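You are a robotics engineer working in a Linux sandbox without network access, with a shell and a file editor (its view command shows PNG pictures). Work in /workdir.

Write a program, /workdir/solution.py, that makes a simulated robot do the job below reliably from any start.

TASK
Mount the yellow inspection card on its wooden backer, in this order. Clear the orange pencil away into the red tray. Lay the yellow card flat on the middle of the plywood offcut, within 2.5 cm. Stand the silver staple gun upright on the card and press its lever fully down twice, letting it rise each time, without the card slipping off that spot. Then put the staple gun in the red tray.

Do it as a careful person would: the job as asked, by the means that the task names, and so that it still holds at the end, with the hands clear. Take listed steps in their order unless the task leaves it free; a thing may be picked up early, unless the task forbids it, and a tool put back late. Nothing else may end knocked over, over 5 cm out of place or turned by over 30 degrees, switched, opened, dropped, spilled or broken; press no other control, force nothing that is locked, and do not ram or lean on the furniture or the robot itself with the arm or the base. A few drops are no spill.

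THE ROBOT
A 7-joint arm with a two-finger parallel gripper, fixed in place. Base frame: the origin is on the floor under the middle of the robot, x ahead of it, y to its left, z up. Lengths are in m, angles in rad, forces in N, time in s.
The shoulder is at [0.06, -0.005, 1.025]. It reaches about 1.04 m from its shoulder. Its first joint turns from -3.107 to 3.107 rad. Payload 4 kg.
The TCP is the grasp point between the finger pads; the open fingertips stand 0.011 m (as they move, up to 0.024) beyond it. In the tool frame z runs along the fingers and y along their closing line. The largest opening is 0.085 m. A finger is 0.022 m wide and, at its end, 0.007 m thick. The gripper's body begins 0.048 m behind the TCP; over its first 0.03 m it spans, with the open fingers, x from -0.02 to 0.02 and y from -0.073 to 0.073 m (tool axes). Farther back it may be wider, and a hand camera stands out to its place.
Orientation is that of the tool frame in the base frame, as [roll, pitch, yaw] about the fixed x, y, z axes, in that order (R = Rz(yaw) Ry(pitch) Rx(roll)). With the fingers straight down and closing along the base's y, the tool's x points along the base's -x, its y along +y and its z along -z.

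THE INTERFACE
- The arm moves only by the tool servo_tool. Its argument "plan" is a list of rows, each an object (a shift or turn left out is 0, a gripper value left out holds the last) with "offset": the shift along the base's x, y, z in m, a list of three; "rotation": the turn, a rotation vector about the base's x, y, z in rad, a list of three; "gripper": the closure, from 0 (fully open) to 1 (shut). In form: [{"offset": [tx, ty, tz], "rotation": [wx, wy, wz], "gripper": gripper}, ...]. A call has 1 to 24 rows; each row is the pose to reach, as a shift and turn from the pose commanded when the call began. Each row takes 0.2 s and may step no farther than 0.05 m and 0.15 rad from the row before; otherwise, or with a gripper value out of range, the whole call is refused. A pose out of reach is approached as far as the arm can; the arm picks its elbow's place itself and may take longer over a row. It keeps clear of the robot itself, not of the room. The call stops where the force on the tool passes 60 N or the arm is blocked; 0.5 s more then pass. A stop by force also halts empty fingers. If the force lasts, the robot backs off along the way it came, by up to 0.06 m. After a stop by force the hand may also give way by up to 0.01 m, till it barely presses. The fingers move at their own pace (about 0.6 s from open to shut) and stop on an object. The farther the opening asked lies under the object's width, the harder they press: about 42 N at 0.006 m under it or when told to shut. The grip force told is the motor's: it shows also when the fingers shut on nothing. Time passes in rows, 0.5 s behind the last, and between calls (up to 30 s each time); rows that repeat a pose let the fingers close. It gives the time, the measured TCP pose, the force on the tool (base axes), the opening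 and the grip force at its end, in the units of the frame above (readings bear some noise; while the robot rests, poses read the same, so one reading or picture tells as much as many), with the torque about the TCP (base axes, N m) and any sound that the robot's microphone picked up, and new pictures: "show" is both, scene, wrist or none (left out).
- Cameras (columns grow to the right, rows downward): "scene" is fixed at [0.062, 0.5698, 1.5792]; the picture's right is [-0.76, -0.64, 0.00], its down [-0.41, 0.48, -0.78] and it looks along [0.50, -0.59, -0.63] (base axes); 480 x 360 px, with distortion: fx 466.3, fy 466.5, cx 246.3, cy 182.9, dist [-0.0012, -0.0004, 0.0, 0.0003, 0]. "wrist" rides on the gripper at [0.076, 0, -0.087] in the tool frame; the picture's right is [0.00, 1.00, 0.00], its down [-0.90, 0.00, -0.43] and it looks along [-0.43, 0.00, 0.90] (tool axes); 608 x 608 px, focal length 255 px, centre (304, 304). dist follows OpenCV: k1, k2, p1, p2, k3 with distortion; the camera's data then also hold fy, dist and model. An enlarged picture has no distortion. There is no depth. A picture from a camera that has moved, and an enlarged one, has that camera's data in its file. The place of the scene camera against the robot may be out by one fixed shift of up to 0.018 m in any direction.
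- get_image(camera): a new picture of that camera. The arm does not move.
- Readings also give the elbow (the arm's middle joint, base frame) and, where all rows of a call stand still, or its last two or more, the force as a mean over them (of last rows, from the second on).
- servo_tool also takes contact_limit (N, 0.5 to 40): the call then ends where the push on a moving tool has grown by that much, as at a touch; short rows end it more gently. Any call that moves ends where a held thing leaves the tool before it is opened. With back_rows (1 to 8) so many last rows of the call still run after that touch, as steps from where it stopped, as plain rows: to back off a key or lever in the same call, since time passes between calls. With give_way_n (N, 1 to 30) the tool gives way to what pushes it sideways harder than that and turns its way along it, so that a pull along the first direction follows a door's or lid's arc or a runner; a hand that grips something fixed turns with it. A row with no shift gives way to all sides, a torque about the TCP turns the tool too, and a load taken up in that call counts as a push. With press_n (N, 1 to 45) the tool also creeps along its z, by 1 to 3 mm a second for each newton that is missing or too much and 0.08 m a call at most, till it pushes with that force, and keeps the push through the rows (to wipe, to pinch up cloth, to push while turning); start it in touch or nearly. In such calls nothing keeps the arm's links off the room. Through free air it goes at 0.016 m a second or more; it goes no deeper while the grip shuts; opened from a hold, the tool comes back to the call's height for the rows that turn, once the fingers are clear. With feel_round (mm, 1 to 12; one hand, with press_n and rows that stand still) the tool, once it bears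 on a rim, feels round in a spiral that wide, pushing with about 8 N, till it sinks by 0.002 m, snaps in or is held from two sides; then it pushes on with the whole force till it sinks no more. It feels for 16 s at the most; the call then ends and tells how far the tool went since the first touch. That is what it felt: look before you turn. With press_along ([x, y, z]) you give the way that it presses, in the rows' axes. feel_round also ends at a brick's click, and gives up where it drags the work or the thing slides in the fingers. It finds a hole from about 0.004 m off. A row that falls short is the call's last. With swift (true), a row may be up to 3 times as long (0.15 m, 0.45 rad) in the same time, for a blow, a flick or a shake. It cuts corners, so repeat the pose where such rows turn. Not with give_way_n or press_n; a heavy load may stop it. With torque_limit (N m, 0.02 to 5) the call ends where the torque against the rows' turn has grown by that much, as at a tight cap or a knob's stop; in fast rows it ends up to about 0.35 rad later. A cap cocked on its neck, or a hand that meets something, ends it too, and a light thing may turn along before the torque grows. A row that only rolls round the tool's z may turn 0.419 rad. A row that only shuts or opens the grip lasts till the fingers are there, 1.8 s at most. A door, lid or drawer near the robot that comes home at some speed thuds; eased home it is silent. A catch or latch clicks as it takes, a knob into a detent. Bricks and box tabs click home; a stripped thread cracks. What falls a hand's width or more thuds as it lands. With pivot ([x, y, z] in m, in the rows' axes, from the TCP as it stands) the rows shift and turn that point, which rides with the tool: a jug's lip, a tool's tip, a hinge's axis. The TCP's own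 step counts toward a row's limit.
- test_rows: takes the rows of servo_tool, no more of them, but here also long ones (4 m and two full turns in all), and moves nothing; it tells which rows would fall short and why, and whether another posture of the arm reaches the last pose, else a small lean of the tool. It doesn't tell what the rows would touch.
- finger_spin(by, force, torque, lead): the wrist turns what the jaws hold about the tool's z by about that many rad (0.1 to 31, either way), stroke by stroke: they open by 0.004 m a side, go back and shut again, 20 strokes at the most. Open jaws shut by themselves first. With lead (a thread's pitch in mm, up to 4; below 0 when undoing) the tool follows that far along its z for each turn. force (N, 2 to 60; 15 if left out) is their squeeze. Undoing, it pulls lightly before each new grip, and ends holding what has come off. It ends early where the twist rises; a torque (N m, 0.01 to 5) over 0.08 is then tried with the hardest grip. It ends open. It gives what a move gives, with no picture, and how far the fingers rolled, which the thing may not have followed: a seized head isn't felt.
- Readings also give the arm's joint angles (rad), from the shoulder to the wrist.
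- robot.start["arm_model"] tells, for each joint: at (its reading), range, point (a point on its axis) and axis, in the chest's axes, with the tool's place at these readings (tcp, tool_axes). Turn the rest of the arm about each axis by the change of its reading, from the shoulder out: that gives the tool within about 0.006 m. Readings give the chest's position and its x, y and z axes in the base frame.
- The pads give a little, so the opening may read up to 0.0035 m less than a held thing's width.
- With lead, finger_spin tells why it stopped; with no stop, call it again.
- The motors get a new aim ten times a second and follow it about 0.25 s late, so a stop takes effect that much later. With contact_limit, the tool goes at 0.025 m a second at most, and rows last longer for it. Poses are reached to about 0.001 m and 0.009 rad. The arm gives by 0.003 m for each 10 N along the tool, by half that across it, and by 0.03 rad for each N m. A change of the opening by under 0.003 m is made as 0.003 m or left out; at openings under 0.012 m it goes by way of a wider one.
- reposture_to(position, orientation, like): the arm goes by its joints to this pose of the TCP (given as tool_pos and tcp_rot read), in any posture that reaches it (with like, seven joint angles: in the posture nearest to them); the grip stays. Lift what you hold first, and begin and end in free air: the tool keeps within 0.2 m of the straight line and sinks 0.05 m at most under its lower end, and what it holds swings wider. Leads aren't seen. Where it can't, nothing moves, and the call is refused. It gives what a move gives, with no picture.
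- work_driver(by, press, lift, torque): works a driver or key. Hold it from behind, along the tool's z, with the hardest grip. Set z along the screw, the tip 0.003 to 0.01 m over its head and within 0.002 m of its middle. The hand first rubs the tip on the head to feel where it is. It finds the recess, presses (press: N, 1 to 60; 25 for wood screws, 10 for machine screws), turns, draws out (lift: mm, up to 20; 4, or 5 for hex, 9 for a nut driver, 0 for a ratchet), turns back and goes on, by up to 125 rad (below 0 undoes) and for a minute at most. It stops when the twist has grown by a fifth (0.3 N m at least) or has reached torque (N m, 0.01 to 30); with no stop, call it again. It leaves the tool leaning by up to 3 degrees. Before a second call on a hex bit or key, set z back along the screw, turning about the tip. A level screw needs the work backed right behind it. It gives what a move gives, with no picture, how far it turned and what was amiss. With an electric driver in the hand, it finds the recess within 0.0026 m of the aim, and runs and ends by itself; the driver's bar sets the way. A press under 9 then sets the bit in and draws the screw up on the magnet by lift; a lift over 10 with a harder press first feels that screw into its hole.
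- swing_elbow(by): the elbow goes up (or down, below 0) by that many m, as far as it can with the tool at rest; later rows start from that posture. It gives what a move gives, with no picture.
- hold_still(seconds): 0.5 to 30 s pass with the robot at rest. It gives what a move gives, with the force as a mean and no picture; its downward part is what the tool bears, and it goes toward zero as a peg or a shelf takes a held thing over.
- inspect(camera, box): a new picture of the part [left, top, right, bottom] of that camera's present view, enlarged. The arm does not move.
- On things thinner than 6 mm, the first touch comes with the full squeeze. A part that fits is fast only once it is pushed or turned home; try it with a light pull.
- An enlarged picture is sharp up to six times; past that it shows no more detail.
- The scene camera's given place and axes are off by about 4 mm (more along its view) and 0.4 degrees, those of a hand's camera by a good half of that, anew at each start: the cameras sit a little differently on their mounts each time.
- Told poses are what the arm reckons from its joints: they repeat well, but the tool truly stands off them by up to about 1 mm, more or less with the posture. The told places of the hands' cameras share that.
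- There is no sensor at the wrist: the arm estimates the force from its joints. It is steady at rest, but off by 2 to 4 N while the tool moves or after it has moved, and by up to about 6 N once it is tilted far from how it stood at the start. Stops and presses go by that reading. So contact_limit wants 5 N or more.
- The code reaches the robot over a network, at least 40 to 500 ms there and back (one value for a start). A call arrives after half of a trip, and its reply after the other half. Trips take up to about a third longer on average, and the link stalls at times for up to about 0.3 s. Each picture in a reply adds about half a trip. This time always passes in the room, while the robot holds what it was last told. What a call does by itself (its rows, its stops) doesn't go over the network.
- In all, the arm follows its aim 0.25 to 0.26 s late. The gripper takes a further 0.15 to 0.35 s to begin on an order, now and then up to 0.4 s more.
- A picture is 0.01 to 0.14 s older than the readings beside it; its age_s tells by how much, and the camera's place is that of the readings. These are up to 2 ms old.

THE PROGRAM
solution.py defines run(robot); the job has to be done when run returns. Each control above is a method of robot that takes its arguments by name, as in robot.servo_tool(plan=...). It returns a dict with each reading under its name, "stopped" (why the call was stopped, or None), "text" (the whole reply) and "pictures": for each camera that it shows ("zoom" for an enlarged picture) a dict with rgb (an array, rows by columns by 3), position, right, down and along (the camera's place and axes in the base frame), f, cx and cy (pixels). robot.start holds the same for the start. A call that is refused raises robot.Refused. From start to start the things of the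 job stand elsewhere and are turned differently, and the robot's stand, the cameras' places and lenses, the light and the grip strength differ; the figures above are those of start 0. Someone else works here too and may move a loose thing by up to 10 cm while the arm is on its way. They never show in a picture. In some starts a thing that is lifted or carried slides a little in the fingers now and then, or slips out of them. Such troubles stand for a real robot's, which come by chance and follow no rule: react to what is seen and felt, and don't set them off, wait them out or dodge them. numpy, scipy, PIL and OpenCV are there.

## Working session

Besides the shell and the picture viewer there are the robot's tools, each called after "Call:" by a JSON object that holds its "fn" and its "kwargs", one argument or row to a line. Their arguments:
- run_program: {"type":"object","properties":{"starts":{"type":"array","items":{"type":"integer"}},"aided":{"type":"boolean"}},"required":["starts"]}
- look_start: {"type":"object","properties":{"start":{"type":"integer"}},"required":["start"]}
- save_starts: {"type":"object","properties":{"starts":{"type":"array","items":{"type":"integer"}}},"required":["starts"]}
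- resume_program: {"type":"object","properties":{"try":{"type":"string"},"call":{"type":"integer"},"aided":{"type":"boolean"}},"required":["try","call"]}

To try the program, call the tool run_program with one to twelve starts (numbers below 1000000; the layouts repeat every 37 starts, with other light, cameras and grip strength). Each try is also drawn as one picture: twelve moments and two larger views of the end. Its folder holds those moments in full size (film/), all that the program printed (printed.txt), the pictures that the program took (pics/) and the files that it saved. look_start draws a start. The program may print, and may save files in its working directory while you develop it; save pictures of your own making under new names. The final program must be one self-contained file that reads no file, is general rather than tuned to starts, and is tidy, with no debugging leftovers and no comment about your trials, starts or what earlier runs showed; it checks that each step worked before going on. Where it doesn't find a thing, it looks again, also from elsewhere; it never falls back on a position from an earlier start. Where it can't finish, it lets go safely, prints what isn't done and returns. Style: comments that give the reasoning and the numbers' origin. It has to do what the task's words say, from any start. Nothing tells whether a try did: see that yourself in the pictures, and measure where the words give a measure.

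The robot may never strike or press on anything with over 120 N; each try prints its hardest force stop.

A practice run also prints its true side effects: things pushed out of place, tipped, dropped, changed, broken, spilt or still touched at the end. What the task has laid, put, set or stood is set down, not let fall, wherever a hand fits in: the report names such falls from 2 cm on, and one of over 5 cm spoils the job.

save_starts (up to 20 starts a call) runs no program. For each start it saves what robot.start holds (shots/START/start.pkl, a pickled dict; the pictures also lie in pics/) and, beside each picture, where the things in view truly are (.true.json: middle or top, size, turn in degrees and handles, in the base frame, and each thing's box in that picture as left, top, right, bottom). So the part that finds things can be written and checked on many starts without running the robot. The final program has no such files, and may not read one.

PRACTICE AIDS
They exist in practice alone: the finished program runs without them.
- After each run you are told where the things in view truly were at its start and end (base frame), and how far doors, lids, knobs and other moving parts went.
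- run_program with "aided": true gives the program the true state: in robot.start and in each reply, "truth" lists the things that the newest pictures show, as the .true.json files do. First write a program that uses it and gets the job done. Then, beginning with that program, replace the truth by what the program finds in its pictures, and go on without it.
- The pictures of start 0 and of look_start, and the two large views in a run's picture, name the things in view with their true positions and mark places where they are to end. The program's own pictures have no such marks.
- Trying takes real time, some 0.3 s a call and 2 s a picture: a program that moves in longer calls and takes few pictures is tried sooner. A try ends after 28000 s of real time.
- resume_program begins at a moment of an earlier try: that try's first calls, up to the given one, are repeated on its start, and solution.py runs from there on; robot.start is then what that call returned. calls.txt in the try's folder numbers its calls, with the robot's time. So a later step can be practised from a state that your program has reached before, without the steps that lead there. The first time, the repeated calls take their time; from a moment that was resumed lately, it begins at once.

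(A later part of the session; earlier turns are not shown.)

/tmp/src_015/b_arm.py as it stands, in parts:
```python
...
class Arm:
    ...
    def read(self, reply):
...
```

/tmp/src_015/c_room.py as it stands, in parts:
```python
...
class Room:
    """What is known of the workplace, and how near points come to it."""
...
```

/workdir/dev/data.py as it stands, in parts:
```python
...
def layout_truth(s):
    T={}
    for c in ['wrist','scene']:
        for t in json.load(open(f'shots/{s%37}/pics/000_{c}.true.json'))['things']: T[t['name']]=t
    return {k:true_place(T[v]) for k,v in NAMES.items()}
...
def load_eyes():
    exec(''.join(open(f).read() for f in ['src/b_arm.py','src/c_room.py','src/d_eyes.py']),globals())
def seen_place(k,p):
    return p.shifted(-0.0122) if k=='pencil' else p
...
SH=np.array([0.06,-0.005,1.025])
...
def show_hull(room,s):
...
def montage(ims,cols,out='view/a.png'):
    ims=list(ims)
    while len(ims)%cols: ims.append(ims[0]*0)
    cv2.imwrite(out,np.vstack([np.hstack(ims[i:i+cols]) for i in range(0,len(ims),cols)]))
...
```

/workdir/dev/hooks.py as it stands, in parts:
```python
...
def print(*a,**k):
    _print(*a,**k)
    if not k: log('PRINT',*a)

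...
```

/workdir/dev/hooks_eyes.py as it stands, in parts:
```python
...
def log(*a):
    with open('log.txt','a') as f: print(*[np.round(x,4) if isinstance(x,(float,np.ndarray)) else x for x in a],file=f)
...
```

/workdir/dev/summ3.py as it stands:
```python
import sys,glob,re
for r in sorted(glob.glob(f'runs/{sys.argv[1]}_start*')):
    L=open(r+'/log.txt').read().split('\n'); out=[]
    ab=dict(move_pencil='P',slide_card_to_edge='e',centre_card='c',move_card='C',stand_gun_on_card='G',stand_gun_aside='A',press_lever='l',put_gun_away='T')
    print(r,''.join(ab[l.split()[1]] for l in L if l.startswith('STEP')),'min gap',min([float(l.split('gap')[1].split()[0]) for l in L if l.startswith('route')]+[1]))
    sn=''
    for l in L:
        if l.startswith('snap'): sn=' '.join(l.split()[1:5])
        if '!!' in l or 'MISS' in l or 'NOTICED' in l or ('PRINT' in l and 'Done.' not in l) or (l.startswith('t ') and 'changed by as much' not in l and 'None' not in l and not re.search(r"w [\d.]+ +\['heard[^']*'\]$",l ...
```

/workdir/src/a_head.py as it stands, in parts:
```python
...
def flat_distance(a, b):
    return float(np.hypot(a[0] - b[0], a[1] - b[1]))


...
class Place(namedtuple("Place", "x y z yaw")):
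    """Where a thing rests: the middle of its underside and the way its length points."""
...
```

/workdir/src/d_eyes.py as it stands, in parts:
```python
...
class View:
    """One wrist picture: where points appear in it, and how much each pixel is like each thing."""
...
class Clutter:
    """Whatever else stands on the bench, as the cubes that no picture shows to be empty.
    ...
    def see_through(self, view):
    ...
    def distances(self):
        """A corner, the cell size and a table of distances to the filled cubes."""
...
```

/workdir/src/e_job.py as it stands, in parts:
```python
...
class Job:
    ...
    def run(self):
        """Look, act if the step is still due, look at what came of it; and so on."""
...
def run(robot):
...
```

Call:
{"fn": "run_program", "kwargs": {
  "starts": [111,112,113,114,115,116,117,118]
}}

```text
start 111: the program ran to its end; ended at 371 s after 177 calls; force stops 0; side effects: none; picture: runs/016_start111/film.png
truly, at the start (base frame, m): carpenter pencil middle [0.47, -0.031, 0.902], turned -90.0 degrees; punch list tray top [0.656, 0.279, 0.884], turned -3.0 degrees; inspection placard middle [0.681, -0.124, 0.881], turned 0.0 degrees; plywood offcut middle [0.47, -0.019, 0.889], turned -112.0 degrees; staple gun middle [0.641, 0.06, 0.93], turned -118.0 degrees; staple gun lever middle [0.646, 0.069, 1.003], turned to -0.0 degrees (shut 0.0, open 17.0); impact driver direction switch middle [0.794, 0.049, 1.126], turned to 0.0 degrees (shut 0.0, open 50.0)
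truly, at the end (base frame, m): carpenter pencil middle [0.667, 0.248, 0.888], turned -3.0 degrees; punch list tray top [0.656, 0.279, 0.884], turned -3.0 degrees; inspection placard middle [0.48, -0.017, 0.899], turned 53.0 degrees; plywood offcut middle [0.472, -0.019, 0.889], turned -112.0 degrees; staple gun middle [0.657, 0.288, 0.934], turned -3.0 degrees; staple gun lever middle [0.647, 0.289, 1.007], turned to -0.0 degrees (shut 0.0, open 17.0); impact driver direction switch middle [0.794, 0.049, 1.126], turned to 0.0 degrees (shut 0.0, open 50.0); impact driver middle [0.798, 0.07, 1.028], turned 80.0 degrees; impact driver chuck middle [0.809, 0.134, 1.088], turned to -0.0 degrees (shut 0.0, open 360.0); battery pack middle [0.8, 0.083, 0.909], turned 80.0 degrees
truly, parts that move: staple gun lever turns from 0 (shut) to 17 (open) degrees: -0 at the start, -0 to 17 on the way, -0 at the end; impact driver direction switch turns from 0 (shut) to 50 (open) degrees: 0 at the start, 0 to 0 on the way, 0 at the end; impact driver chuck turns from 0 (shut) to 360 (open) degrees: -0 at the start, -0 to -0 on the way, -0 at the end; cordless drill direction switch turns from 0 (shut) to 50 (open) degrees: -0 at the start, -0 to -0 on the way, -0 at the end; cordless drill chuck turns from 0 (shut) to 360 (open) degrees: 0 at the start, 0 to 0 on the way, 0 at the end; battery pack release button turns from 0 (shut) to 14 (open) degrees: -0 at the start, -0 to -0 on the way, -0 at the end; cordless drill trigger slides from 0 (shut) to 8 (open) mm: -0 at the start, -0 to -0 on the way, -0 at the end; impact driver trigger slides from 0 (shut) to 8 (open) mm: -0 at the start, -0 to -0 on the way, -0 at the end
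Done.

start 112: the program ran to its end; ended at 383 s after 197 calls; force stops 0; side effects: none; picture: runs/016_start112/film.png
truly, at the start (base frame, m): carpenter pencil middle [0.469, 0.08, 0.902], turned 180.0 degrees; punch list tray top [0.797, -0.071, 0.884], turned 96.0 degrees; inspection placard middle [0.336, -0.408, 0.881], turned -90.0 degrees; plywood offcut middle [0.481, 0.08, 0.889], turned 158.0 degrees; staple gun middle [0.363, -0.104, 0.93], turned -33.0 degrees; staple gun lever middle [0.355, -0.099, 1.003], turned to -0.0 degrees (shut 0.0, open 17.0); cordless drill direction switch middle [0.467, -0.36, 1.126], turned to -0.0 degrees (shut 0.0, open 50.0); impact driver direction switch middle [0.549, -0.244, 1.126], turned to 0.0 degrees (shut 0.0, open 50.0); cordless drill middle [0.488, -0.352, 1.028], turned 20.0 degrees; cordless drill chuck middle [0.571, -0.322, 1.088], turned to 0.0 degrees (shut 0.0, open 360.0); cordless drill trigger middle [0.531, -0.337, 1.029], slid to -0.0 (shut 0.0, open 0.008); impact driver middle [0.57, -0.248, 1.028], turned -10.0 degrees; impact driver chuck middle [0.634, -0.259, 1.088], turned to -0.0 degrees (shut 0.0, open 360.0); impact driver trigger middle [0.616, -0.256, 1.029], slid to -0.0 (shut 0.0, open 0.008); battery pack middle [0.499, -0.348, 0.909], turned 20.0 degrees; battery pack release button middle [0.556, -0.328, 0.921], turned to -0.0 degrees (shut 0.0, open 14.0)
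truly, at the end (base frame, m): carpenter pencil middle [0.829, -0.047, 0.888], turned 96.0 degrees; inspection placard middle [0.484, 0.079, 0.899], turned -23.0 degrees; plywood offcut middle [0.483, 0.08, 0.889], turned 158.0 degrees; staple gun middle [0.773, -0.073, 0.934], turned 96.0 degrees; staple gun lever middle [0.774, -0.083, 1.007], turned to -0.0 degrees (shut 0.0, open 17.0); impact driver direction switch middle [0.549, -0.244, 1.126], turned to 0.0 degrees (shut 0.0, open 50.0); impact driver middle [0.57, -0.248, 1.028], turned -10.0 degrees; impact driver trigger middle [0.616, -0.256, 1.029], slid to -0.0 (shut 0.0, open 0.008); impact driver chuck middle [0.634, -0.259, 1.088], turned to -0.0 degrees (shut 0.0, open 360.0); battery pack middle [0.583, -0.25, 0.909], turned -10.0 degrees; cordless drill chuck middle [0.571, -0.322, 1.088], turned to 0.0 degrees (shut 0.0, open 360.0); cordless drill middle [0.488, -0.352, 1.028], turned 20.0 degrees; battery pack release button middle [0.642, -0.261, 0.921], turned to -0.0 degrees (shut 0.0, open 14.0); battery pack release button middle [0.556, -0.328, 0.921], turned to -0.0 degrees (shut 0.0, open 14.0); end cabinet top drawer middle [0.475, -0.14, 0.714], slid to 0.0 (shut 0.0, open 0.4); punch list tray middle [0.795, -0.072, 0.91], turned 96.0 degrees
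truly, parts that move: staple gun lever turns from 0 (shut) to 17 (open) degrees: -0 at the start, -0 to 17 on the way, -0 at the end; cordless drill direction switch turns from 0 (shut) to 50 (open) degrees: -0 at the start, -0 to -0 on the way, -0 at the end; impact driver direction switch turns from 0 (shut) to 50 (open) degrees: 0 at the start, 0 to 0 on the way, 0 at the end; cordless drill chuck turns from 0 (shut) to 360 (open) degrees: 0 at the start, 0 to 0 on the way, 0 at the end; cordless drill trigger slides from 0 (shut) to 8 (open) mm: -0 at the start, -0 to -0 on the way, -0 at the end; impact driver chuck turns from 0 (shut) to 360 (open) degrees: -0 at the start, -0 to -0 on the way, -0 at the end; impact driver trigger slides from 0 (shut) to 8 (open) mm: -0 at the start, -0 to -0 on the way, -0 at the end; battery pack release button turns from 0 (shut) to 14 (open) degrees: -0 at the start, -0 to -0 on the way, -0 at the end
Done.

start 113: the program ran to its end; ended at 437 s after 194 calls; force stops 0; side effects: none; picture: runs/016_start113/film.png
truly, at the start (base frame, m): carpenter pencil middle [0.42, 0.019, 0.902], turned -90.0 degrees; punch list tray top [0.497, 0.301, 0.884], turned -3.0 degrees; inspection placard middle [0.605, -0.083, 0.881], turned 0.0 degrees; plywood offcut middle [0.42, 0.031, 0.889], turned -112.0 degrees; staple gun middle [0.59, 0.08, 0.93], turned -90.0 degrees; staple gun lever middle [0.59, 0.09, 1.003], turned to -0.0 degrees (shut 0.0, open 17.0); impact driver direction switch middle [0.744, 0.099, 1.126], turned to 0.0 degrees (shut 0.0, open 50.0); impact driver middle [0.748, 0.12, 1.028], turned 80.0 degrees
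truly, at the end (base frame, m): carpenter pencil middle [0.485, 0.333, 0.888], turned 177.0 degrees; punch list tray top [0.497, 0.301, 0.884], turned -3.0 degrees; inspection placard middle [0.421, 0.032, 0.899], turned 60.0 degrees; plywood offcut middle [0.422, 0.031, 0.889], turned -112.0 degrees; staple gun middle [0.497, 0.282, 0.934], turned -3.0 degrees; staple gun lever middle [0.487, 0.283, 1.007], turned to -0.0 degrees (shut 0.0, open 17.0); punch list tray middle [0.497, 0.301, 0.91], turned -3.0 degrees; impact driver direction switch middle [0.744, 0.099, 1.126], turned to 0.0 degrees (shut 0.0, open 50.0); impact driver middle [0.748, 0.12, 1.028], turned 80.0 degrees; impact driver chuck middle [0.759, 0.184, 1.088], turned to -0.0 degrees (shut 0.0, open 360.0); impact driver trigger middle [0.756, 0.166, 1.029], slid to -0.0 (shut 0.0, open 0.008); battery pack middle [0.75, 0.133, 0.909], turned 80.0 degrees; battery pack release button middle [0.76, 0.192, 0.921], turned to -0.0 degrees (shut 0.0, open 14.0); cordless drill chuck middle [0.822, 0.121, 1.088], turned to 0.0 degrees (shut 0.0, open 360.0); cordless drill middle [0.852, 0.038, 1.028], turned 110.0 degrees
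truly, parts that move: staple gun lever turns from 0 (shut) to 17 (open) degrees: -0 at the start, -0 to 17 on the way, -0 at the end; impact driver direction switch turns from 0 (shut) to 50 (open) degrees: 0 at the start, 0 to 0 on the way, 0 at the end; impact driver chuck turns from 0 (shut) to 360 (open) degrees: -0 at the start, -0 to -0 on the way, -0 at the end; impact driver trigger slides from 0 (shut) to 8 (open) mm: -0 at the start, -0 to -0 on the way, -0 at the end; cordless drill chuck turns from 0 (shut) to 360 (open) degrees: 0 at the start, 0 to 0 on the way, 0 at the end; cordless drill direction switch turns from 0 (shut) to 50 (open) degrees: -0 at the start, -0 to -0 on the way, -0 at the end; battery pack release button turns from 0 (shut) to 14 (open) degrees: -0 at the start, -0 to -0 on the way, -0 at the end; cordless drill trigger slides from 0 (shut) to 8 (open) mm: -0 at the start, -0 to -0 on the way, -0 at the end
Done.

start 114: the program ran to its end; ended at 324 s after 170 calls; force stops 0; side effects: none; picture: runs/016_start114/film.png
truly, at the start (base frame, m): carpenter pencil middle [0.42, -0.031, 0.902], turned -90.0 degrees; punch list tray top [0.504, 0.24, 0.884], turned 7.0 degrees; inspection placard middle [0.659, -0.142, 0.881], turned 0.0 degrees; plywood offcut middle [0.42, -0.019, 0.889], turned -112.0 degrees; staple gun middle [0.628, 0.005, 0.93], turned 66.0 degrees; staple gun lever middle [0.624, -0.004, 1.003], turned to -0.0 degrees (shut 0.0, open 17.0); punch list tray middle [0.504, 0.24, 0.91], turned 7.0 degrees; pipe wrench middle [0.495, 0.619, 1.095], turned -32.0 degrees; impact driver chuck middle [0.759, 0.134, 1.088], turned to -0.0 degrees (shut 0.0, open 360.0); impact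 driver direction switch middle [0.744, 0.049, 1.126], turned to 0.0 degrees (shut 0.0, open 50.0); impact driver trigger middle [0.756, 0.116, 1.029], slid to -0.0 (shut 0.0, open 0.008); impact driver middle [0.748, 0.07, 1.028], turned 80.0 degrees
truly, at the end (base frame, m): carpenter pencil middle [0.489, 0.265, 0.888], turned -172.0 degrees; punch list tray top [0.504, 0.24, 0.884], turned 7.0 degrees; inspection placard middle [0.432, -0.021, 0.899], turned 54.0 degrees; plywood offcut middle [0.422, -0.019, 0.889], turned -112.0 degrees; staple gun middle [0.507, 0.218, 0.934], turned 7.0 degrees; staple gun lever middle [0.497, 0.217, 1.007], turned to -0.0 degrees (shut 0.0, open 17.0); punch list tray middle [0.504, 0.24, 0.91], turned 7.0 degrees; impact driver direction switch middle [0.744, 0.049, 1.126], turned to 0.0 degrees (shut 0.0, open 50.0); impact driver middle [0.748, 0.07, 1.028], turned 80.0 degrees; impact driver chuck middle [0.759, 0.134, 1.088], turned to -0.0 degrees (shut 0.0, open 360.0); battery pack middle [0.75, 0.083, 0.909], turned 80.0 degrees
truly, parts that move: staple gun lever turns from 0 (shut) to 17 (open) degrees: -0 at the start, -0 to 17 on the way, -0 at the end; impact driver chuck turns from 0 (shut) to 360 (open) degrees: -0 at the start, -0 to -0 on the way, -0 at the end; impact driver direction switch turns from 0 (shut) to 50 (open) degrees: 0 at the start, 0 to 0 on the way, 0 at the end; impact driver trigger slides from 0 (shut) to 8 (open) mm: -0 at the start, -0 to -0 on the way, -0 at the end; cordless drill chuck turns from 0 (shut) to 360 (open) degrees: 0 at the start, 0 to 0 on the way, 0 at the end; cordless drill direction switch turns from 0 (shut) to 50 (open) degrees: -0 at the start, -0 to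 -0 on the way, -0 at the end; battery pack release button turns from 0 (shut) to 14 (open) degrees: -0 at the start, -0 to -0 on the way, -0 at the end; cordless drill trigger slides from 0 (shut) to 8 (open) mm: -0 at the start, -0 to -0 on the way, -0 at the end
Done.

start 115: the program ran to its end; ended at 390 s after 174 calls; force stops 0; side effects: none; picture: runs/016_start115/film.png
truly, at the start (base frame, m): carpenter pencil middle [0.42, -0.081, 0.902], turned -90.0 degrees; punch list tray top [0.559, 0.24, 0.884], turned 8.0 degrees; inspection placard middle [0.674, -0.182, 0.881], turned 0.0 degrees; plywood offcut middle [0.42, -0.069, 0.889], turned -112.0 degrees; staple gun middle [0.627, -0.088, 0.93], turned 179.0 degrees; staple gun lever middle [0.637, -0.088, 1.003], turned to -0.0 degrees (shut 0.0, open 17.0); punch list tray middle [0.559, 0.24, 0.91], turned 8.0 degrees; impact driver direction switch middle [0.744, -0.001, 1.126], turned to 0.0 degrees (shut 0.0, open 50.0); impact driver chuck middle [0.759, 0.084, 1.088], turned to -0.0 degrees (shut 0.0, open 360.0); impact driver middle [0.748, 0.02, 1.028], turned 80.0 degrees; impact driver trigger middle [0.756, 0.066, 1.029], slid to -0.0 (shut 0.0, open 0.008)
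truly, at the end (base frame, m): carpenter pencil middle [0.55, 0.209, 0.888], turned -171.0 degrees; inspection placard middle [0.429, -0.065, 0.899], turned 46.0 degrees; plywood offcut middle [0.422, -0.069, 0.889], turned -113.0 degrees; staple gun middle [0.547, 0.259, 0.934], turned -172.0 degrees; staple gun lever middle [0.556, 0.261, 1.007], turned to -0.0 degrees (shut 0.0, open 17.0); impact driver direction switch middle [0.744, -0.001, 1.126], turned to 0.0 degrees (shut 0.0, open 50.0); impact driver middle [0.748, 0.02, 1.028], turned 80.0 degrees; impact driver trigger middle [0.756, 0.066, 1.029], slid to -0.0 (shut 0.0, open 0.008); impact driver chuck middle [0.759, 0.084, 1.088], turned to -0.0 degrees (shut 0.0, open 360.0); punch list tray middle [0.559, 0.24, 0.91], turned 8.0 degrees; battery pack middle [0.75, 0.033, 0.909], turned 80.0 degrees
truly, parts that move: staple gun lever turns from 0 (shut) to 17 (open) degrees: -0 at the start, -0 to 17 on the way, -0 at the end; impact driver direction switch turns from 0 (shut) to 50 (open) degrees: 0 at the start, 0 to 0 on the way, 0 at the end; impact driver chuck turns from 0 (shut) to 360 (open) degrees: -0 at the start, -0 to -0 on the way, -0 at the end; impact driver trigger slides from 0 (shut) to 8 (open) mm: -0 at the start, -0 to -0 on the way, -0 at the end; cordless drill chuck turns from 0 (shut) to 360 (open) degrees: 0 at the start, 0 to 0 on the way, 0 at the end; cordless drill direction switch turns from 0 (shut) to 50 (open) degrees: -0 at the start, -0 to -0 on the way, -0 at the end; cordless drill trigger slides from 0 (shut) to 8 (open) mm: -0 at the start, -0 to -0 on the way, -0 at the end; battery pack release button turns from 0 (shut) to 14 (open) degrees: -0 at the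 start, -0 to -0 on the way, -0 at the end
Done.

start 116: the program ran to its end; ended at 382 s after 198 calls; force stops 0; side effects: none; picture: runs/016_start116/film.png
truly, at the start (base frame, m): carpenter pencil middle [0.42, -0.031, 0.902], turned -90.0 degrees; punch list tray top [0.479, 0.289, 0.884], turned 7.0 degrees; inspection placard middle [0.651, -0.15, 0.881], turned 0.0 degrees; plywood offcut middle [0.42, -0.019, 0.889], turned -112.0 degrees; staple gun middle [0.64, 0.065, 0.93], turned 83.0 degrees; staple gun lever middle [0.639, 0.055, 1.003], turned to -0.0 degrees (shut 0.0, open 17.0); punch list tray middle [0.479, 0.289, 0.91], turned 7.0 degrees
truly, at the end (base frame, m): carpenter pencil middle [0.486, 0.32, 0.888], turned 8.0 degrees; punch list tray top [0.479, 0.289, 0.884], turned 7.0 degrees; inspection placard middle [0.429, -0.016, 0.899], turned 53.0 degrees; plywood offcut middle [0.422, -0.019, 0.889], turned -112.0 degrees; staple gun middle [0.479, 0.268, 0.934], turned 7.0 degrees; staple gun lever middle [0.469, 0.267, 1.007], turned to -0.0 degrees (shut 0.0, open 17.0); punch list tray middle [0.479, 0.289, 0.91], turned 7.0 degrees; impact driver direction switch middle [0.744, 0.049, 1.126], turned to 0.0 degrees (shut 0.0, open 50.0); impact driver middle [0.748, 0.07, 1.028], turned 80.0 degrees; impact driver trigger middle [0.756, 0.116, 1.029], slid to -0.0 (shut 0.0, open 0.008); impact driver chuck middle [0.759, 0.134, 1.088], turned to -0.0 degrees (shut 0.0, open 360.0); battery pack middle [0.75, 0.083, 0.909], turned 80.0 degrees; battery pack release button middle [0.76, 0.142, 0.921], turned to -0.0 degrees (shut 0.0, open 14.0)
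truly, parts that move: staple gun lever turns from 0 (shut) to 17 (open) degrees: -0 at the start, -0 to 17 on the way, -0 at the end; impact driver direction switch turns from 0 (shut) to 50 (open) degrees: 0 at the start, 0 to 0 on the way, 0 at the end; impact driver chuck turns from 0 (shut) to 360 (open) degrees: -0 at the start, -0 to -0 on the way, -0 at the end; impact driver trigger slides from 0 (shut) to 8 (open) mm: -0 at the start, -0 to -0 on the way, -0 at the end; cordless drill chuck turns from 0 (shut) to 360 (open) degrees: 0 at the start, 0 to 0 on the way, 0 at the end; cordless drill direction switch turns from 0 (shut) to 50 (open) degrees: -0 at the start, -0 to -0 on the way, -0 at the end; cordless drill trigger slides from 0 (shut) to 8 (open) mm: -0 at the start, -0 to -0 on the way, -0 at the end; battery pack release button turns from 0 (shut) to 14 (open) degrees: -0 at the start, -0 to -0 on the way, -0 at the end
Done.

start 117: the program ran to its end; ended at 335 s after 172 calls; force stops 0; side effects: none; picture: runs/016_start117/film.png
truly, at the start (base frame, m): carpenter pencil middle [0.42, -0.081, 0.902], turned -90.0 degrees; punch list tray top [0.653, 0.217, 0.884], turned -6.0 degrees; inspection placard middle [0.705, -0.185, 0.881], turned 0.0 degrees; plywood offcut middle [0.42, -0.069, 0.889], turned -112.0 degrees; staple gun middle [0.59, -0.02, 0.93], turned -90.0 degrees; staple gun lever middle [0.59, -0.01, 1.003], turned to -0.0 degrees (shut 0.0, open 17.0); punch list tray middle [0.653, 0.217, 0.91], turned -6.0 degrees; pipe wrench middle [0.495, 0.569, 1.095], turned -32.0 degrees; impact driver chuck middle [0.759, 0.084, 1.088], turned to -0.0 degrees (shut 0.0, open 360.0)
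truly, at the end (base frame, m): carpenter pencil middle [0.642, 0.246, 0.888], turned 175.0 degrees; punch list tray top [0.653, 0.217, 0.884], turned -6.0 degrees; inspection placard middle [0.43, -0.065, 0.899], turned 46.0 degrees; plywood offcut middle [0.422, -0.069, 0.889], turned -113.0 degrees; staple gun middle [0.649, 0.196, 0.934], turned 174.0 degrees; staple gun lever middle [0.659, 0.195, 1.007], turned to -0.0 degrees (shut 0.0, open 17.0); impact driver direction switch middle [0.744, -0.001, 1.126], turned to 0.0 degrees (shut 0.0, open 50.0); impact driver middle [0.748, 0.02, 1.028], turned 80.0 degrees; impact driver chuck middle [0.759, 0.084, 1.088], turned to -0.0 degrees (shut 0.0, open 360.0); impact driver trigger middle [0.756, 0.066, 1.029], slid to -0.0 (shut 0.0, open 0.008); punch list tray middle [0.653, 0.217, 0.91], turned -6.0 degrees; battery pack middle [0.75, 0.033, 0.909], turned 80.0 degrees; cordless drill chuck middle [0.822, 0.021, 1.088], turned to 0.0 degrees (shut 0.0, open 360.0); cordless drill trigger middle [0.837, -0.019, 1.029], slid to -0.0 (shut 0.0, open 0.008)
truly, parts that move: staple gun lever turns from 0 (shut) to 17 (open) degrees: -0 at the start, -0 to 17 on the way, -0 at the end; impact driver chuck turns from 0 (shut) to 360 (open) degrees: -0 at the start, -0 to -0 on the way, -0 at the end; impact driver direction switch turns from 0 (shut) to 50 (open) degrees: 0 at the start, 0 to 0 on the way, 0 at the end; impact driver trigger slides from 0 (shut) to 8 (open) mm: -0 at the start, -0 to -0 on the way, -0 at the end; cordless drill chuck turns from 0 (shut) to 360 (open) degrees: 0 at the start, 0 to 0 on the way, 0 at the end; cordless drill direction switch turns from 0 (shut) to 50 (open) degrees: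 -0 at the start, -0 to -0 on the way, -0 at the end; cordless drill trigger slides from 0 (shut) to 8 (open) mm: -0 at the start, -0 to -0 on the way, -0 at the end; battery pack release button turns from 0 (shut) to 14 (open) degrees: -0 at the start, -0 to -0 on the way, -0 at the end
Done.

start 118: the program ran to its end; ended at 366 s after 185 calls; force stops 0; side effects: none; picture: runs/016_start118/film.png
truly, at the start (base frame, m): carpenter pencil middle [0.42, 0.019, 0.902], turned -90.0 degrees; punch list tray top [0.455, 0.315, 0.884], turned -149.0 degrees; inspection placard middle [0.787, -0.112, 0.881], turned 0.0 degrees; plywood offcut middle [0.42, 0.031, 0.889], turned -112.0 degrees; staple gun middle [0.581, -0.064, 0.93], turned -102.0 degrees; staple gun lever middle [0.583, -0.054, 1.003], turned to -0.0 degrees (shut 0.0, open 17.0); impact driver direction switch middle [0.744, 0.099, 1.126], turned to 0.0 degrees (shut 0.0, open 50.0); impact driver middle [0.748, 0.12, 1.028], turned 80.0 degrees
truly, at the end (base frame, m): carpenter pencil middle [0.451, 0.348, 0.888], turned 31.0 degrees; punch list tray top [0.455, 0.315, 0.884], turned -149.0 degrees; inspection placard middle [0.423, 0.032, 0.899], turned 46.0 degrees; plywood offcut middle [0.422, 0.031, 0.889], turned -112.0 degrees; staple gun middle [0.464, 0.298, 0.934], turned -150.0 degrees; staple gun lever middle [0.472, 0.303, 1.007], turned to -0.0 degrees (shut 0.0, open 17.0); punch list tray middle [0.455, 0.315, 0.91], turned -149.0 degrees; impact driver direction switch middle [0.744, 0.099, 1.126], turned to 0.0 degrees (shut 0.0, open 50.0); impact driver middle [0.748, 0.12, 1.028], turned 80.0 degrees; impact driver trigger middle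 [0.756, 0.166, 1.029], slid to -0.0 (shut 0.0, open 0.008); impact driver chuck middle [0.759, 0.184, 1.088], turned to -0.0 degrees (shut 0.0, open 360.0)
truly, parts that move: staple gun lever turns from 0 (shut) to 17 (open) degrees: -0 at the start, -0 to 17 on the way, -0 at the end; impact driver direction switch turns from 0 (shut) to 50 (open) degrees: 0 at the start, 0 to 0 on the way, 0 at the end; impact driver chuck turns from 0 (shut) to 360 (open) degrees: -0 at the start, -0 to -0 on the way, -0 at the end; impact driver trigger slides from 0 (shut) to 8 (open) mm: -0 at the start, -0 to -0 on the way, -0 at the end; cordless drill chuck turns from 0 (shut) to 360 (open) degrees: 0 at the start, 0 to 0 on the way, 0 at the end; cordless drill direction switch turns from 0 (shut) to 50 (open) degrees: -0 at the start, -0 to -0 on the way, -0 at the end; battery pack release button turns from 0 (shut) to 14 (open) degrees: -0 at the start, -0 to -0 on the way, -0 at the end; cordless drill trigger slides from 0 (shut) to 8 (open) mm: -0 at the start, -0 to -0 on the way, -0 at the end
Done.
```

```bash
cd /workdir; cp solution.py /tmp/sol_016.py; python3 dev/summ3.py 016
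```

```text
runs/016_start111 PeCGllT min gap -0.0065
    15 t 188.3 locate | card ok [ 0.4785 -0.0192  0.8976] 54 share 0.94 n 106 doubt 0.8 moved 18 !! edge 181
    29 t 360.1 locate | pencil MISS [0.6398 0.249  0.8836] 177 share 0.50 n 65 doubt 3.5
runs/016_start112 PeCcGllT min gap 0.014
    8 t 81.9 _w/move_pencil/carry | tray MISS [ 0.7916 -0.0698  0.8806] 96 share 0.76 n 18 doubt 30.1
    15 t 204.0 locate | card ok [0.4878 0.0878 0.8985] 157 share 0.93 n 105 doubt 0.8 moved 38 !! edge 190
    31 t 373.5 locate | pencil MISS [ 0.8303 -0.0642  0.8847] -81 share 0.28 n 36 doubt 30.1
runs/016_start113 PeCcGllT min gap 0.0127
    13 t 148.5 locate | pencil NOTICED [0.4982 0.3187 0.8964] -3 share 0.83 n 80 doubt 4.5 moved 16 !!
    15 t 162.9 locate | pencil ok [0.497  0.3353 0.8839] -2 share 0.90 n 115 doubt 1.8 moved 17 !!
runs/016_start114 PeCGllT min gap -0.01
    15 t 164.8 locate | card ok [ 0.4313 -0.022   0.8987] 54 share 0.94 n 106 doubt 0.8 moved 16 !! edge 182
    18 t 198.5 stand_gun_on_card/move_gun/carry | card MISS [ 0.4313 -0.022   0.8987] 54 share 0.00 n 0 doubt 45.0
runs/016_start115 PeCGllT min gap 0.0182
    15 t 193.4 locate | card ok [ 0.4285 -0.0631  0.8982] 46 share 0.94 n 105 doubt 0.8 moved 19 !! edge 185
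    18 t 219.2 stand_gun_on_card/move_gun/carry | card MISS [ 0.4278 -0.0639  0.8982] 46 share 0.68 n 11 doubt 7.2
    24 t 306.4 locate | pencil MISS [0.5621 0.2105 0.8842] 8 share 0.09 n 12 doubt 5.2
    27 t 351.6 put_gun_away/move_gun/carry | tray MISS [0.5582 0.242  0.8802] 8 share 0.86 n 40 doubt 30.0
    29 t 377.5 locate | pencil MISS [0.5628 0.2117 0.8842] 8 share 0.40 n 51 doubt 2.6
runs/016_start116 PeeCGllT min gap -0.0062
    12 t 121.3 locate | card ok [ 0.7094 -0.1759  0.8806] 0 share 0.92 n 103 doubt 0.9 moved 60 !! edge 22
    20 t 213.3 locate | card ok [ 0.4253 -0.018   0.8987] 53 share 0.93 n 104 doubt 0.9 moved 18 !! edge 183
    22 t 228.0 stand_gun_on_card/move_gun/hover_over | gun ok [0.6382 0.0526 0.8807] 83 share 0.85 n 106 doubt 3.3 moved 13 !!
runs/016_start117 PeCGllT min gap 0.0134
    15 t 172.4 locate | card ok [ 0.4307 -0.066   0.8984] 47 share 0.94 n 106 doubt 0.8 moved 16 !! edge 187
    18 t 195.2 stand_gun_on_card/move_gun/carry | card MISS [ 0.4298 -0.0663  0.8984] 48 share 0.30 n 2 doubt 19.2
runs/016_start118 PeCcGllT min gap -0.0069
    15 t 184.2 locate | card ok [0.43   0.0385 0.8988] 46 share 0.94 n 106 doubt 0.8 moved 20 !! edge 186
```

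```bash
cd /workdir && cat > /tmp/a.py <<'E'
exec(open('dev/data.py').read())
import re
for r in sorted(glob.glob('runs/01[5-9]_start*')):
    s=int(r.split('start')[1]); T=layout_truth(s); out=[]; seen=set()
    for l in open(r+'/log.txt'):
        m=re.match(r'\s+(\w+) ok \[(.*?)\]',l)
        if m and m[1] not in seen:
            seen.add(m[1]); p=np.array(m[2].split(),float); out.append(f'{m[1]} {flat_distance(p,seen_place(m[1],T[m[1]]))*1000:.0f}')
    print(r,*out)
E
python3 /tmp/a.py; for s in 111 114 116 118; do grep -B3 -A1 'gap -' runs/016_start$s/log.txt | cut -c1-140 | grep -v '^ '; echo; done; sed -n '/STEP slide/,/STEP move_card/p' runs/016_start116/log.txt | cut -c1-150
```

```text
runs/015_start100 tray 5 plywood 3 card 7 pencil 4 gun 5
runs/015_start101 tray 0 plywood 3 card 2 pencil 2 gun 0
runs/015_start103 tray 4 plywood 4 card 4 pencil 4 gun 3
runs/015_start104 tray 2 plywood 2 card 3 pencil 2 gun 0
runs/016_start111 tray 2 plywood 3 card 3 pencil 2 gun 4
runs/016_start112 tray 5 plywood 3 card 3 pencil 4 gun 4
runs/016_start113 tray 4 plywood 3 card 3 pencil 3 gun 3
runs/016_start114 tray 4 plywood 5 card 6 pencil 5 gun 2
runs/016_start115 tray 1 plywood 2 card 2 pencil 2 gun 4
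runs/016_start116 tray 3 plywood 4 card 5 pencil 4 gun 3
runs/016_start117 tray 2 plywood 4 card 4 pencil 3 gun 4
runs/016_start118 tray 2 plywood 3 card 4 pencil 3 gun 3
snap 17 t 201.2 stand_gun_on_card/move_gun/hover_over ('gun',) w 0.0852
route [ 0.5896 -0.04    1.0357] cost 0.1045 gap 0.0479 n 4 cpu 0.0
route [ 0.4789 -0.0181  1.0117] cost 4.066 gap -0.0065 n 17 cpu 0.5
snap 18 t 221.9 stand_gun_on_card/move_gun/carry ('card',) w 0.0416

snap 16 t 169.1 locate ('gun',) w 0.0851
STEP stand_gun_on_card t 169.1
route [0.634  0.0127 1.0637] cost 4.1137 gap -0.0094 n 28 cpu 0.5
snap 17 t 178.1 stand_gun_on_card/move_gun/hover_over ('gun',) w 0.0851
route [0.6301 0.0141 1.0637] cost 4.5957 gap -0.01 n 16 cpu 0.5
route [ 0.4283 -0.0294  1.0147] cost 3.2924 gap -0.0041 n 14 cpu 0.5
snap 18 t 198.5 stand_gun_on_card/move_gun/carry ('card',) w 0.0356

snap 21 t 221.0 locate ('gun',) w 0.0853
STEP stand_gun_on_card t 221.0
route [0.6503 0.1817 1.0368] cost 3.2327 gap -0.003 n 20 cpu 0.6
snap 22 t 228.0 stand_gun_on_card/move_gun/hover_over ('gun',) w 0.0853
route [0.6516 0.1686 1.0368] cost 3.7036 gap -0.0047 n 12 cpu 0.3
snap 23 t 232.7 stand_gun_on_card/move_gun/hover_over ('gun',) w 0.0853
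route [0.6518 0.171  1.0368] cost 1.9586 gap 0.0057 n 9 cpu 0.3
route [ 0.4248 -0.0191  1.0128] cost 3.8428 gap -0.0062 n 17 cpu 0.5
snap 24 t 253.9 stand_gun_on_card/move_gun/carry ('card',) w 0.0407

snap 18 t 215.7 locate ('gun',) w 0.0846
STEP stand_gun_on_card t 215.7
route [ 0.5769 -0.0746  1.0634] cost 3.7133 gap -0.0069 n 14 cpu 0.3
snap 19 t 221.2 stand_gun_on_card/move_gun/hover_over ('gun',) w 0.0846

STEP slide_card_to_edge t 91.5
route [ 0.6481 -0.1364  0.998 ] cost 0.2194 gap 0.0298 n 8 cpu 0.0
snap 11 t 96.7 slide_card_to_edge/drag_card/hover_over ('card',) w 0.0853
   card ok [ 0.6482 -0.1504  0.8808] 0 share 0.94 n 106 doubt 0.7 moved 1 edge 48
route [ 0.6481 -0.1354  0.998 ] cost 0.1016 gap 0.0292 n 4 cpu 0.0
t 110.5 [ 0.6476 -0.1353  0.9068] F [1.2 0.3 2. ] w 0.0 stopped in row 7: the force on the tool changed by as much as was aske []
felt card z 0.8796 top 0.8806
route [ 0.5856 -0.1616  1.0864] cost 0.2086 gap 0.0664 n 8 cpu 0.0
snap 12 t 121.3 locate ('card',) w 0.0853
   card ok [ 0.7094 -0.1759  0.8806] 0 share 0.92 n 103 doubt 0.9 moved 60 !! edge 22
route [ 0.6448 -0.1584  1.0864] cost 0.1588 gap 0.0449 n 4 cpu 0.0
snap 13 t 123.8 locate ('card',) w 0.0853
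   card ok [ 0.7095 -0.1764  0.8806] 0 share 0.94 n 106 doubt 0.9 moved 1 edge 23
route [ 0.3568 -0.0512  1.0864] cost 0.4066 gap 0.04 n 16 cpu 0.0
snap 14 t 130.3 locate ('plywood',) w 0.0853
   plywood ok [ 0.4168 -0.0201  0.8806] 68 share 0.94 n 114 doubt 0.9 moved 1
route [ 0.6449 -0.1589  1.0864] cost 0.4074 gap 0.0408 n 16 cpu 0.0
snap 15 t 136.0 locate ('card',) w 0.0853
   card ok [ 0.71   -0.1763  0.8806] 0 share 0.94 n 106 doubt 0.9 moved 1 edge 23
STEP slide_card_to_edge t 136.0
route [ 0.6799 -0.1615  0.9978] cost 0.1955 gap 0.044 n 8 cpu 0.0
snap 16 t 140.7 slide_card_to_edge/drag_card/hover_over ('card',) w 0.0853
   card ok [ 0.7103 -0.1764  0.8806] 0 share 0.94 n 106 doubt 0.6 moved 0 edge 23
route [ 0.6802 -0.1616  0.9978] cost 0.1014 gap 0.0432 n 4 cpu 0.0
t 154.3 [ 0.6804 -0.1614  0.9069] F [ 1.8 -0.8  2.2] w 0.0 stopped in row 6: the force on the tool changed by as much as was aske []
felt card z 0.8797 top 0.8807
route [ 0.6458 -0.1635  1.0865] cost 0.195 gap 0.0611 n 8 cpu 0.0
snap 17 t 164.1 locate ('card',) w 0.0853
   card ok [ 0.7098 -0.182   0.8807] 0 share 0.94 n 106 doubt 0.9 moved 1 edge 17
route [ 0.357  -0.0503  1.0865] cost 0.41 gap 0.0438 n 16 cpu 0.0
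snap 18 t 170.7 locate ('plywood',) w 0.0853
   plywood ok [ 0.4167 -0.0203  0.8807] 68 share 0.93 n 112 doubt 0.9 moved 0
route [ 0.6453 -0.164   1.0865] cost 0.4099 gap 0.0441 n 16 cpu 0.0
snap 19 t 176.2 locate ('card',) w 0.0853
   card ok [ 0.7096 -0.1821  0.8807] 0 share 0.94 n 106 doubt 0.9 moved 0 edge 17
STEP move_card t 176.2
```

```bash
cd /workdir && ls runs/016_start116/film runs/016_start116 | head -60 | tr '\n' ' '; awk '$0~/ (9[0-9]|1[012][0-9])\.[0-9]/' runs/016_start116/calls.txt | cut -c1-200 | head -30
```

```text
runs/016_start116: calls.txt film film.png log.txt pics printed.txt solution.py v001.pkl v002.pkl v003.pkl v004.pkl v005.pkl v006.pkl v007.pkl v008.pkl v009.pkl v010.pkl v011.pkl v012.pkl v013.pkl v014.pkl v015.pkl v016.pkl v017.pkl v018.pkl v019.pkl v020.pkl v021.pkl v022.pkl v023.pkl v024.pkl v025.pkl v026.pkl v027.pkl v028.pkl v029.pkl v030.pkl v031.pkl v032.pkl v033.pkl v034.pkl v035.pkl v036.pkl v037.pkl  runs/016_start116/film: 00_0s.png 01_21s.png 02_46s.png 03_64s.png 04_97s.png 05_117s.png 06_149s.png 07_182s.png 08_233s.png 09_275s.png 10_339s.png 11_382s.png 42 90.0 s servo_tool
43 91.5 s servo_tool
44 91.6 s get_image
45 96.7 s servo_tool
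46 96.8 s get_image
47 100.4 s servo_tool
48 101.7 s servo_tool
49 104.7 s servo_tool
50 105.6 s servo_tool
51 108.6 s servo_tool
52 110.5 s servo_tool
53 111.8 s servo_tool
54 113.9 s servo_tool
55 115.5 s servo_tool
56 116.9 s servo_tool
57 119.1 s servo_tool
58 121.3 s servo_tool
59 121.4 s get_image
60 123.8 s servo_tool
61 123.9 s get_image
62 128.9 s servo_tool
```

```bash
cd /workdir && python3 - <<'E'
import pickle,cv2,numpy as np
r='runs/016_start116/'
a=[cv2.resize(cv2.imread(r+'film/'+f),(480,360)) for f in ('04_97s.png','05_117s.png','06_149s.png')]
b=[cv2.resize(pickle.load(open(r+f,'rb'))['pic']['rgb'][:456,:,::-1],(480,360)) for f in ('v010.pkl','v011.pkl','v012.pkl')]
cv2.imwrite('view/a.png',np.vstack([np.hstack(a),np.hstack(b)]))
E
```

```text
(no output)
```

View /workdir/view/a.png

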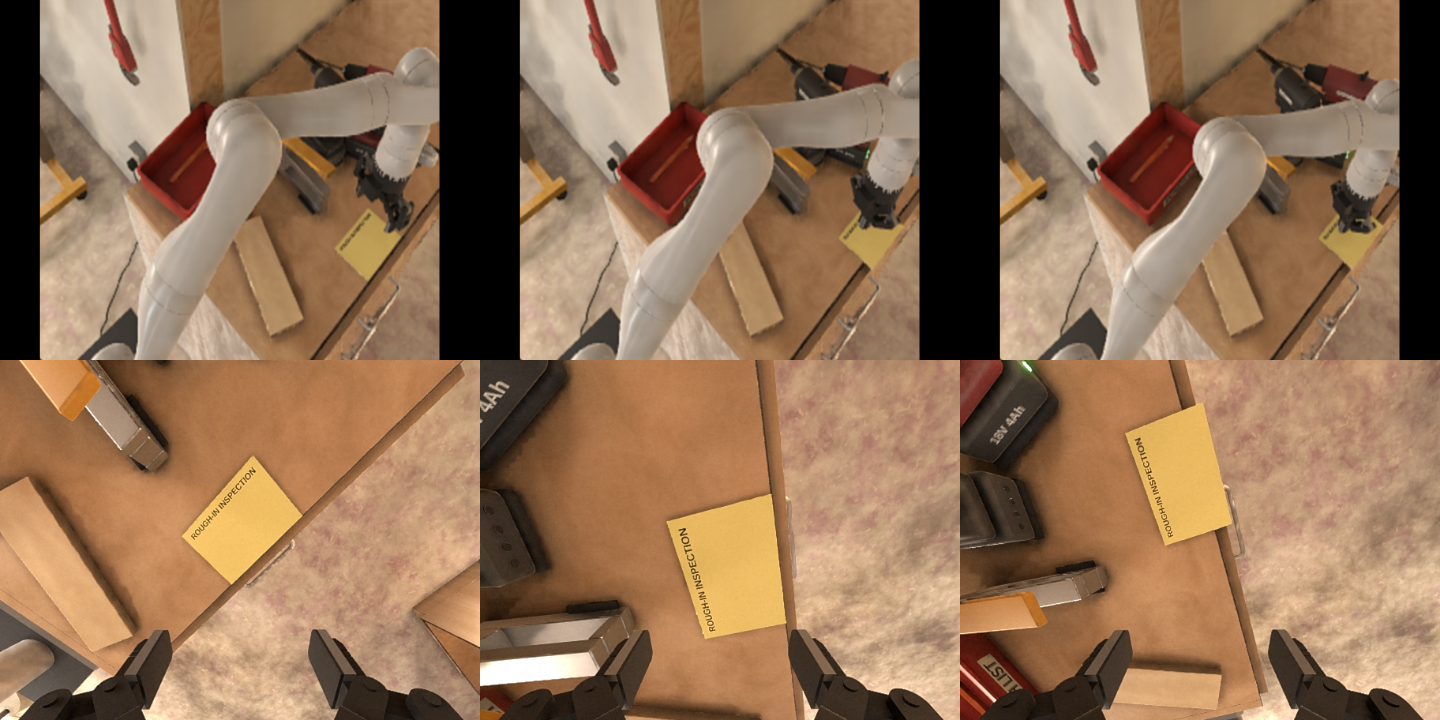

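```bash
cd /workdir && cat >> dev/data.py <<'E'
def replay(r,upto):
    """Room and Clutter as they were after snap number upto of a dev run."""
    D=[pickle.load(open(f'{r}/v{i:03d}.pkl','rb')) for i in range(1,upto+2)]
    room=Room()
    def state(d): room.top,room.edge,room.end=d['top'],Place(*d['edge']),d['end']; room.things.clear(); room.things.update({k:Place(*p) for k,p in d['things'].items()})
    state(D[3]); c=Clutter(room,SH)
    for i,d in enumerate(D[:-1]):
        if i>=3: state(D[i+1]); room.things.update({k:Place(*p) for k,p in d['things'].items() if k not in room.things})
        if d['held_points'] is None and d['opening']>0.08: c.see_through(View(d['pic']))
    room.clutter=c.distances(); return room,c,D
E
cat > /tmp/a.py <<'E'
exec(open('dev/data.py').read()); load_eyes()
ims=[]
for s,n in ((111,17),(114,17),(116,22),(118,18)):
    for k in (4,n):
        room,c,D=replay(f'runs/016_start{s}',k); ims.append(show_hull(room,s))
montage(ims,4)
E
python3 /tmp/a.py
```

```text
(no output)
```

View /workdir/view/a.png

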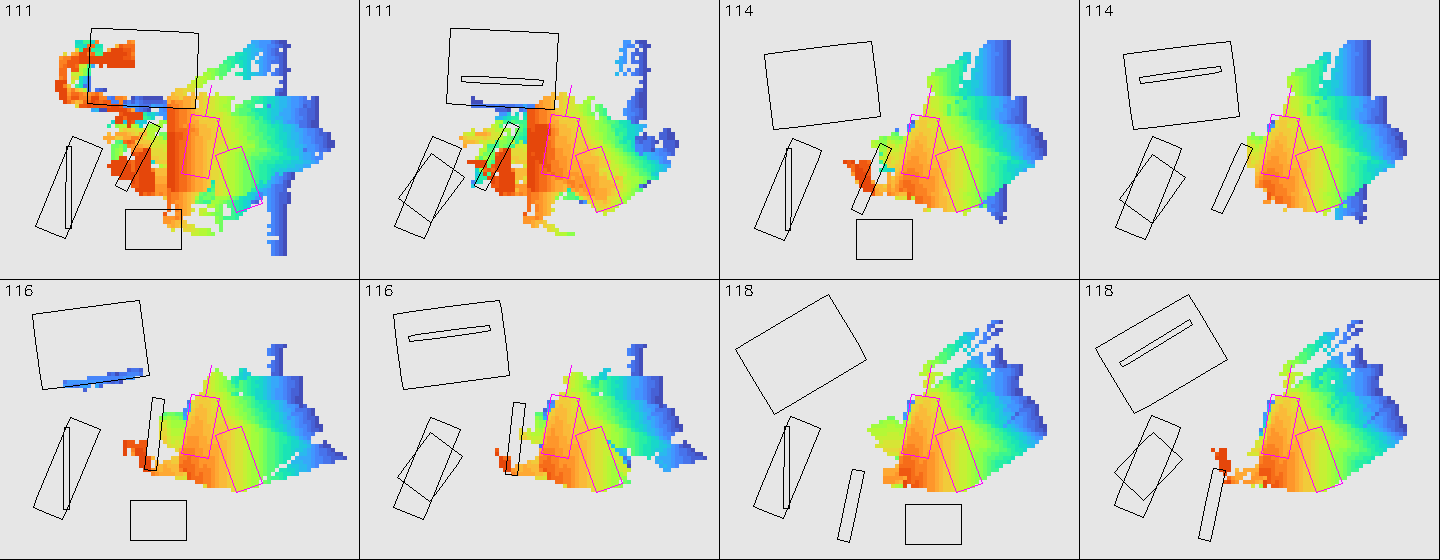

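```bash
cd /workdir && cat > /tmp/a.py <<'E'
exec(open('dev/data.py').read()); load_eyes()
ims=[]
for s,ns in ((111,(1,2,3,4,6,16)),):
    for n in ns:
        v=View(pickle.load(open(f'runs/016_start{s}/v{n:03d}.pkl','rb'))['pic']); im=v.rgb.astype(np.uint8)[...,::-1].copy()
        im[v.dark]=im[v.dark]//2+np.uint8([120,0,0]); im[v.lines]=(0,255,0); ims.append(cv2.resize(im[:480],None,fx=.75,fy=.75,interpolation=cv2.INTER_AREA))
montage(ims,3)
E
python3 /tmp/a.py
```

```text
(no output)
```

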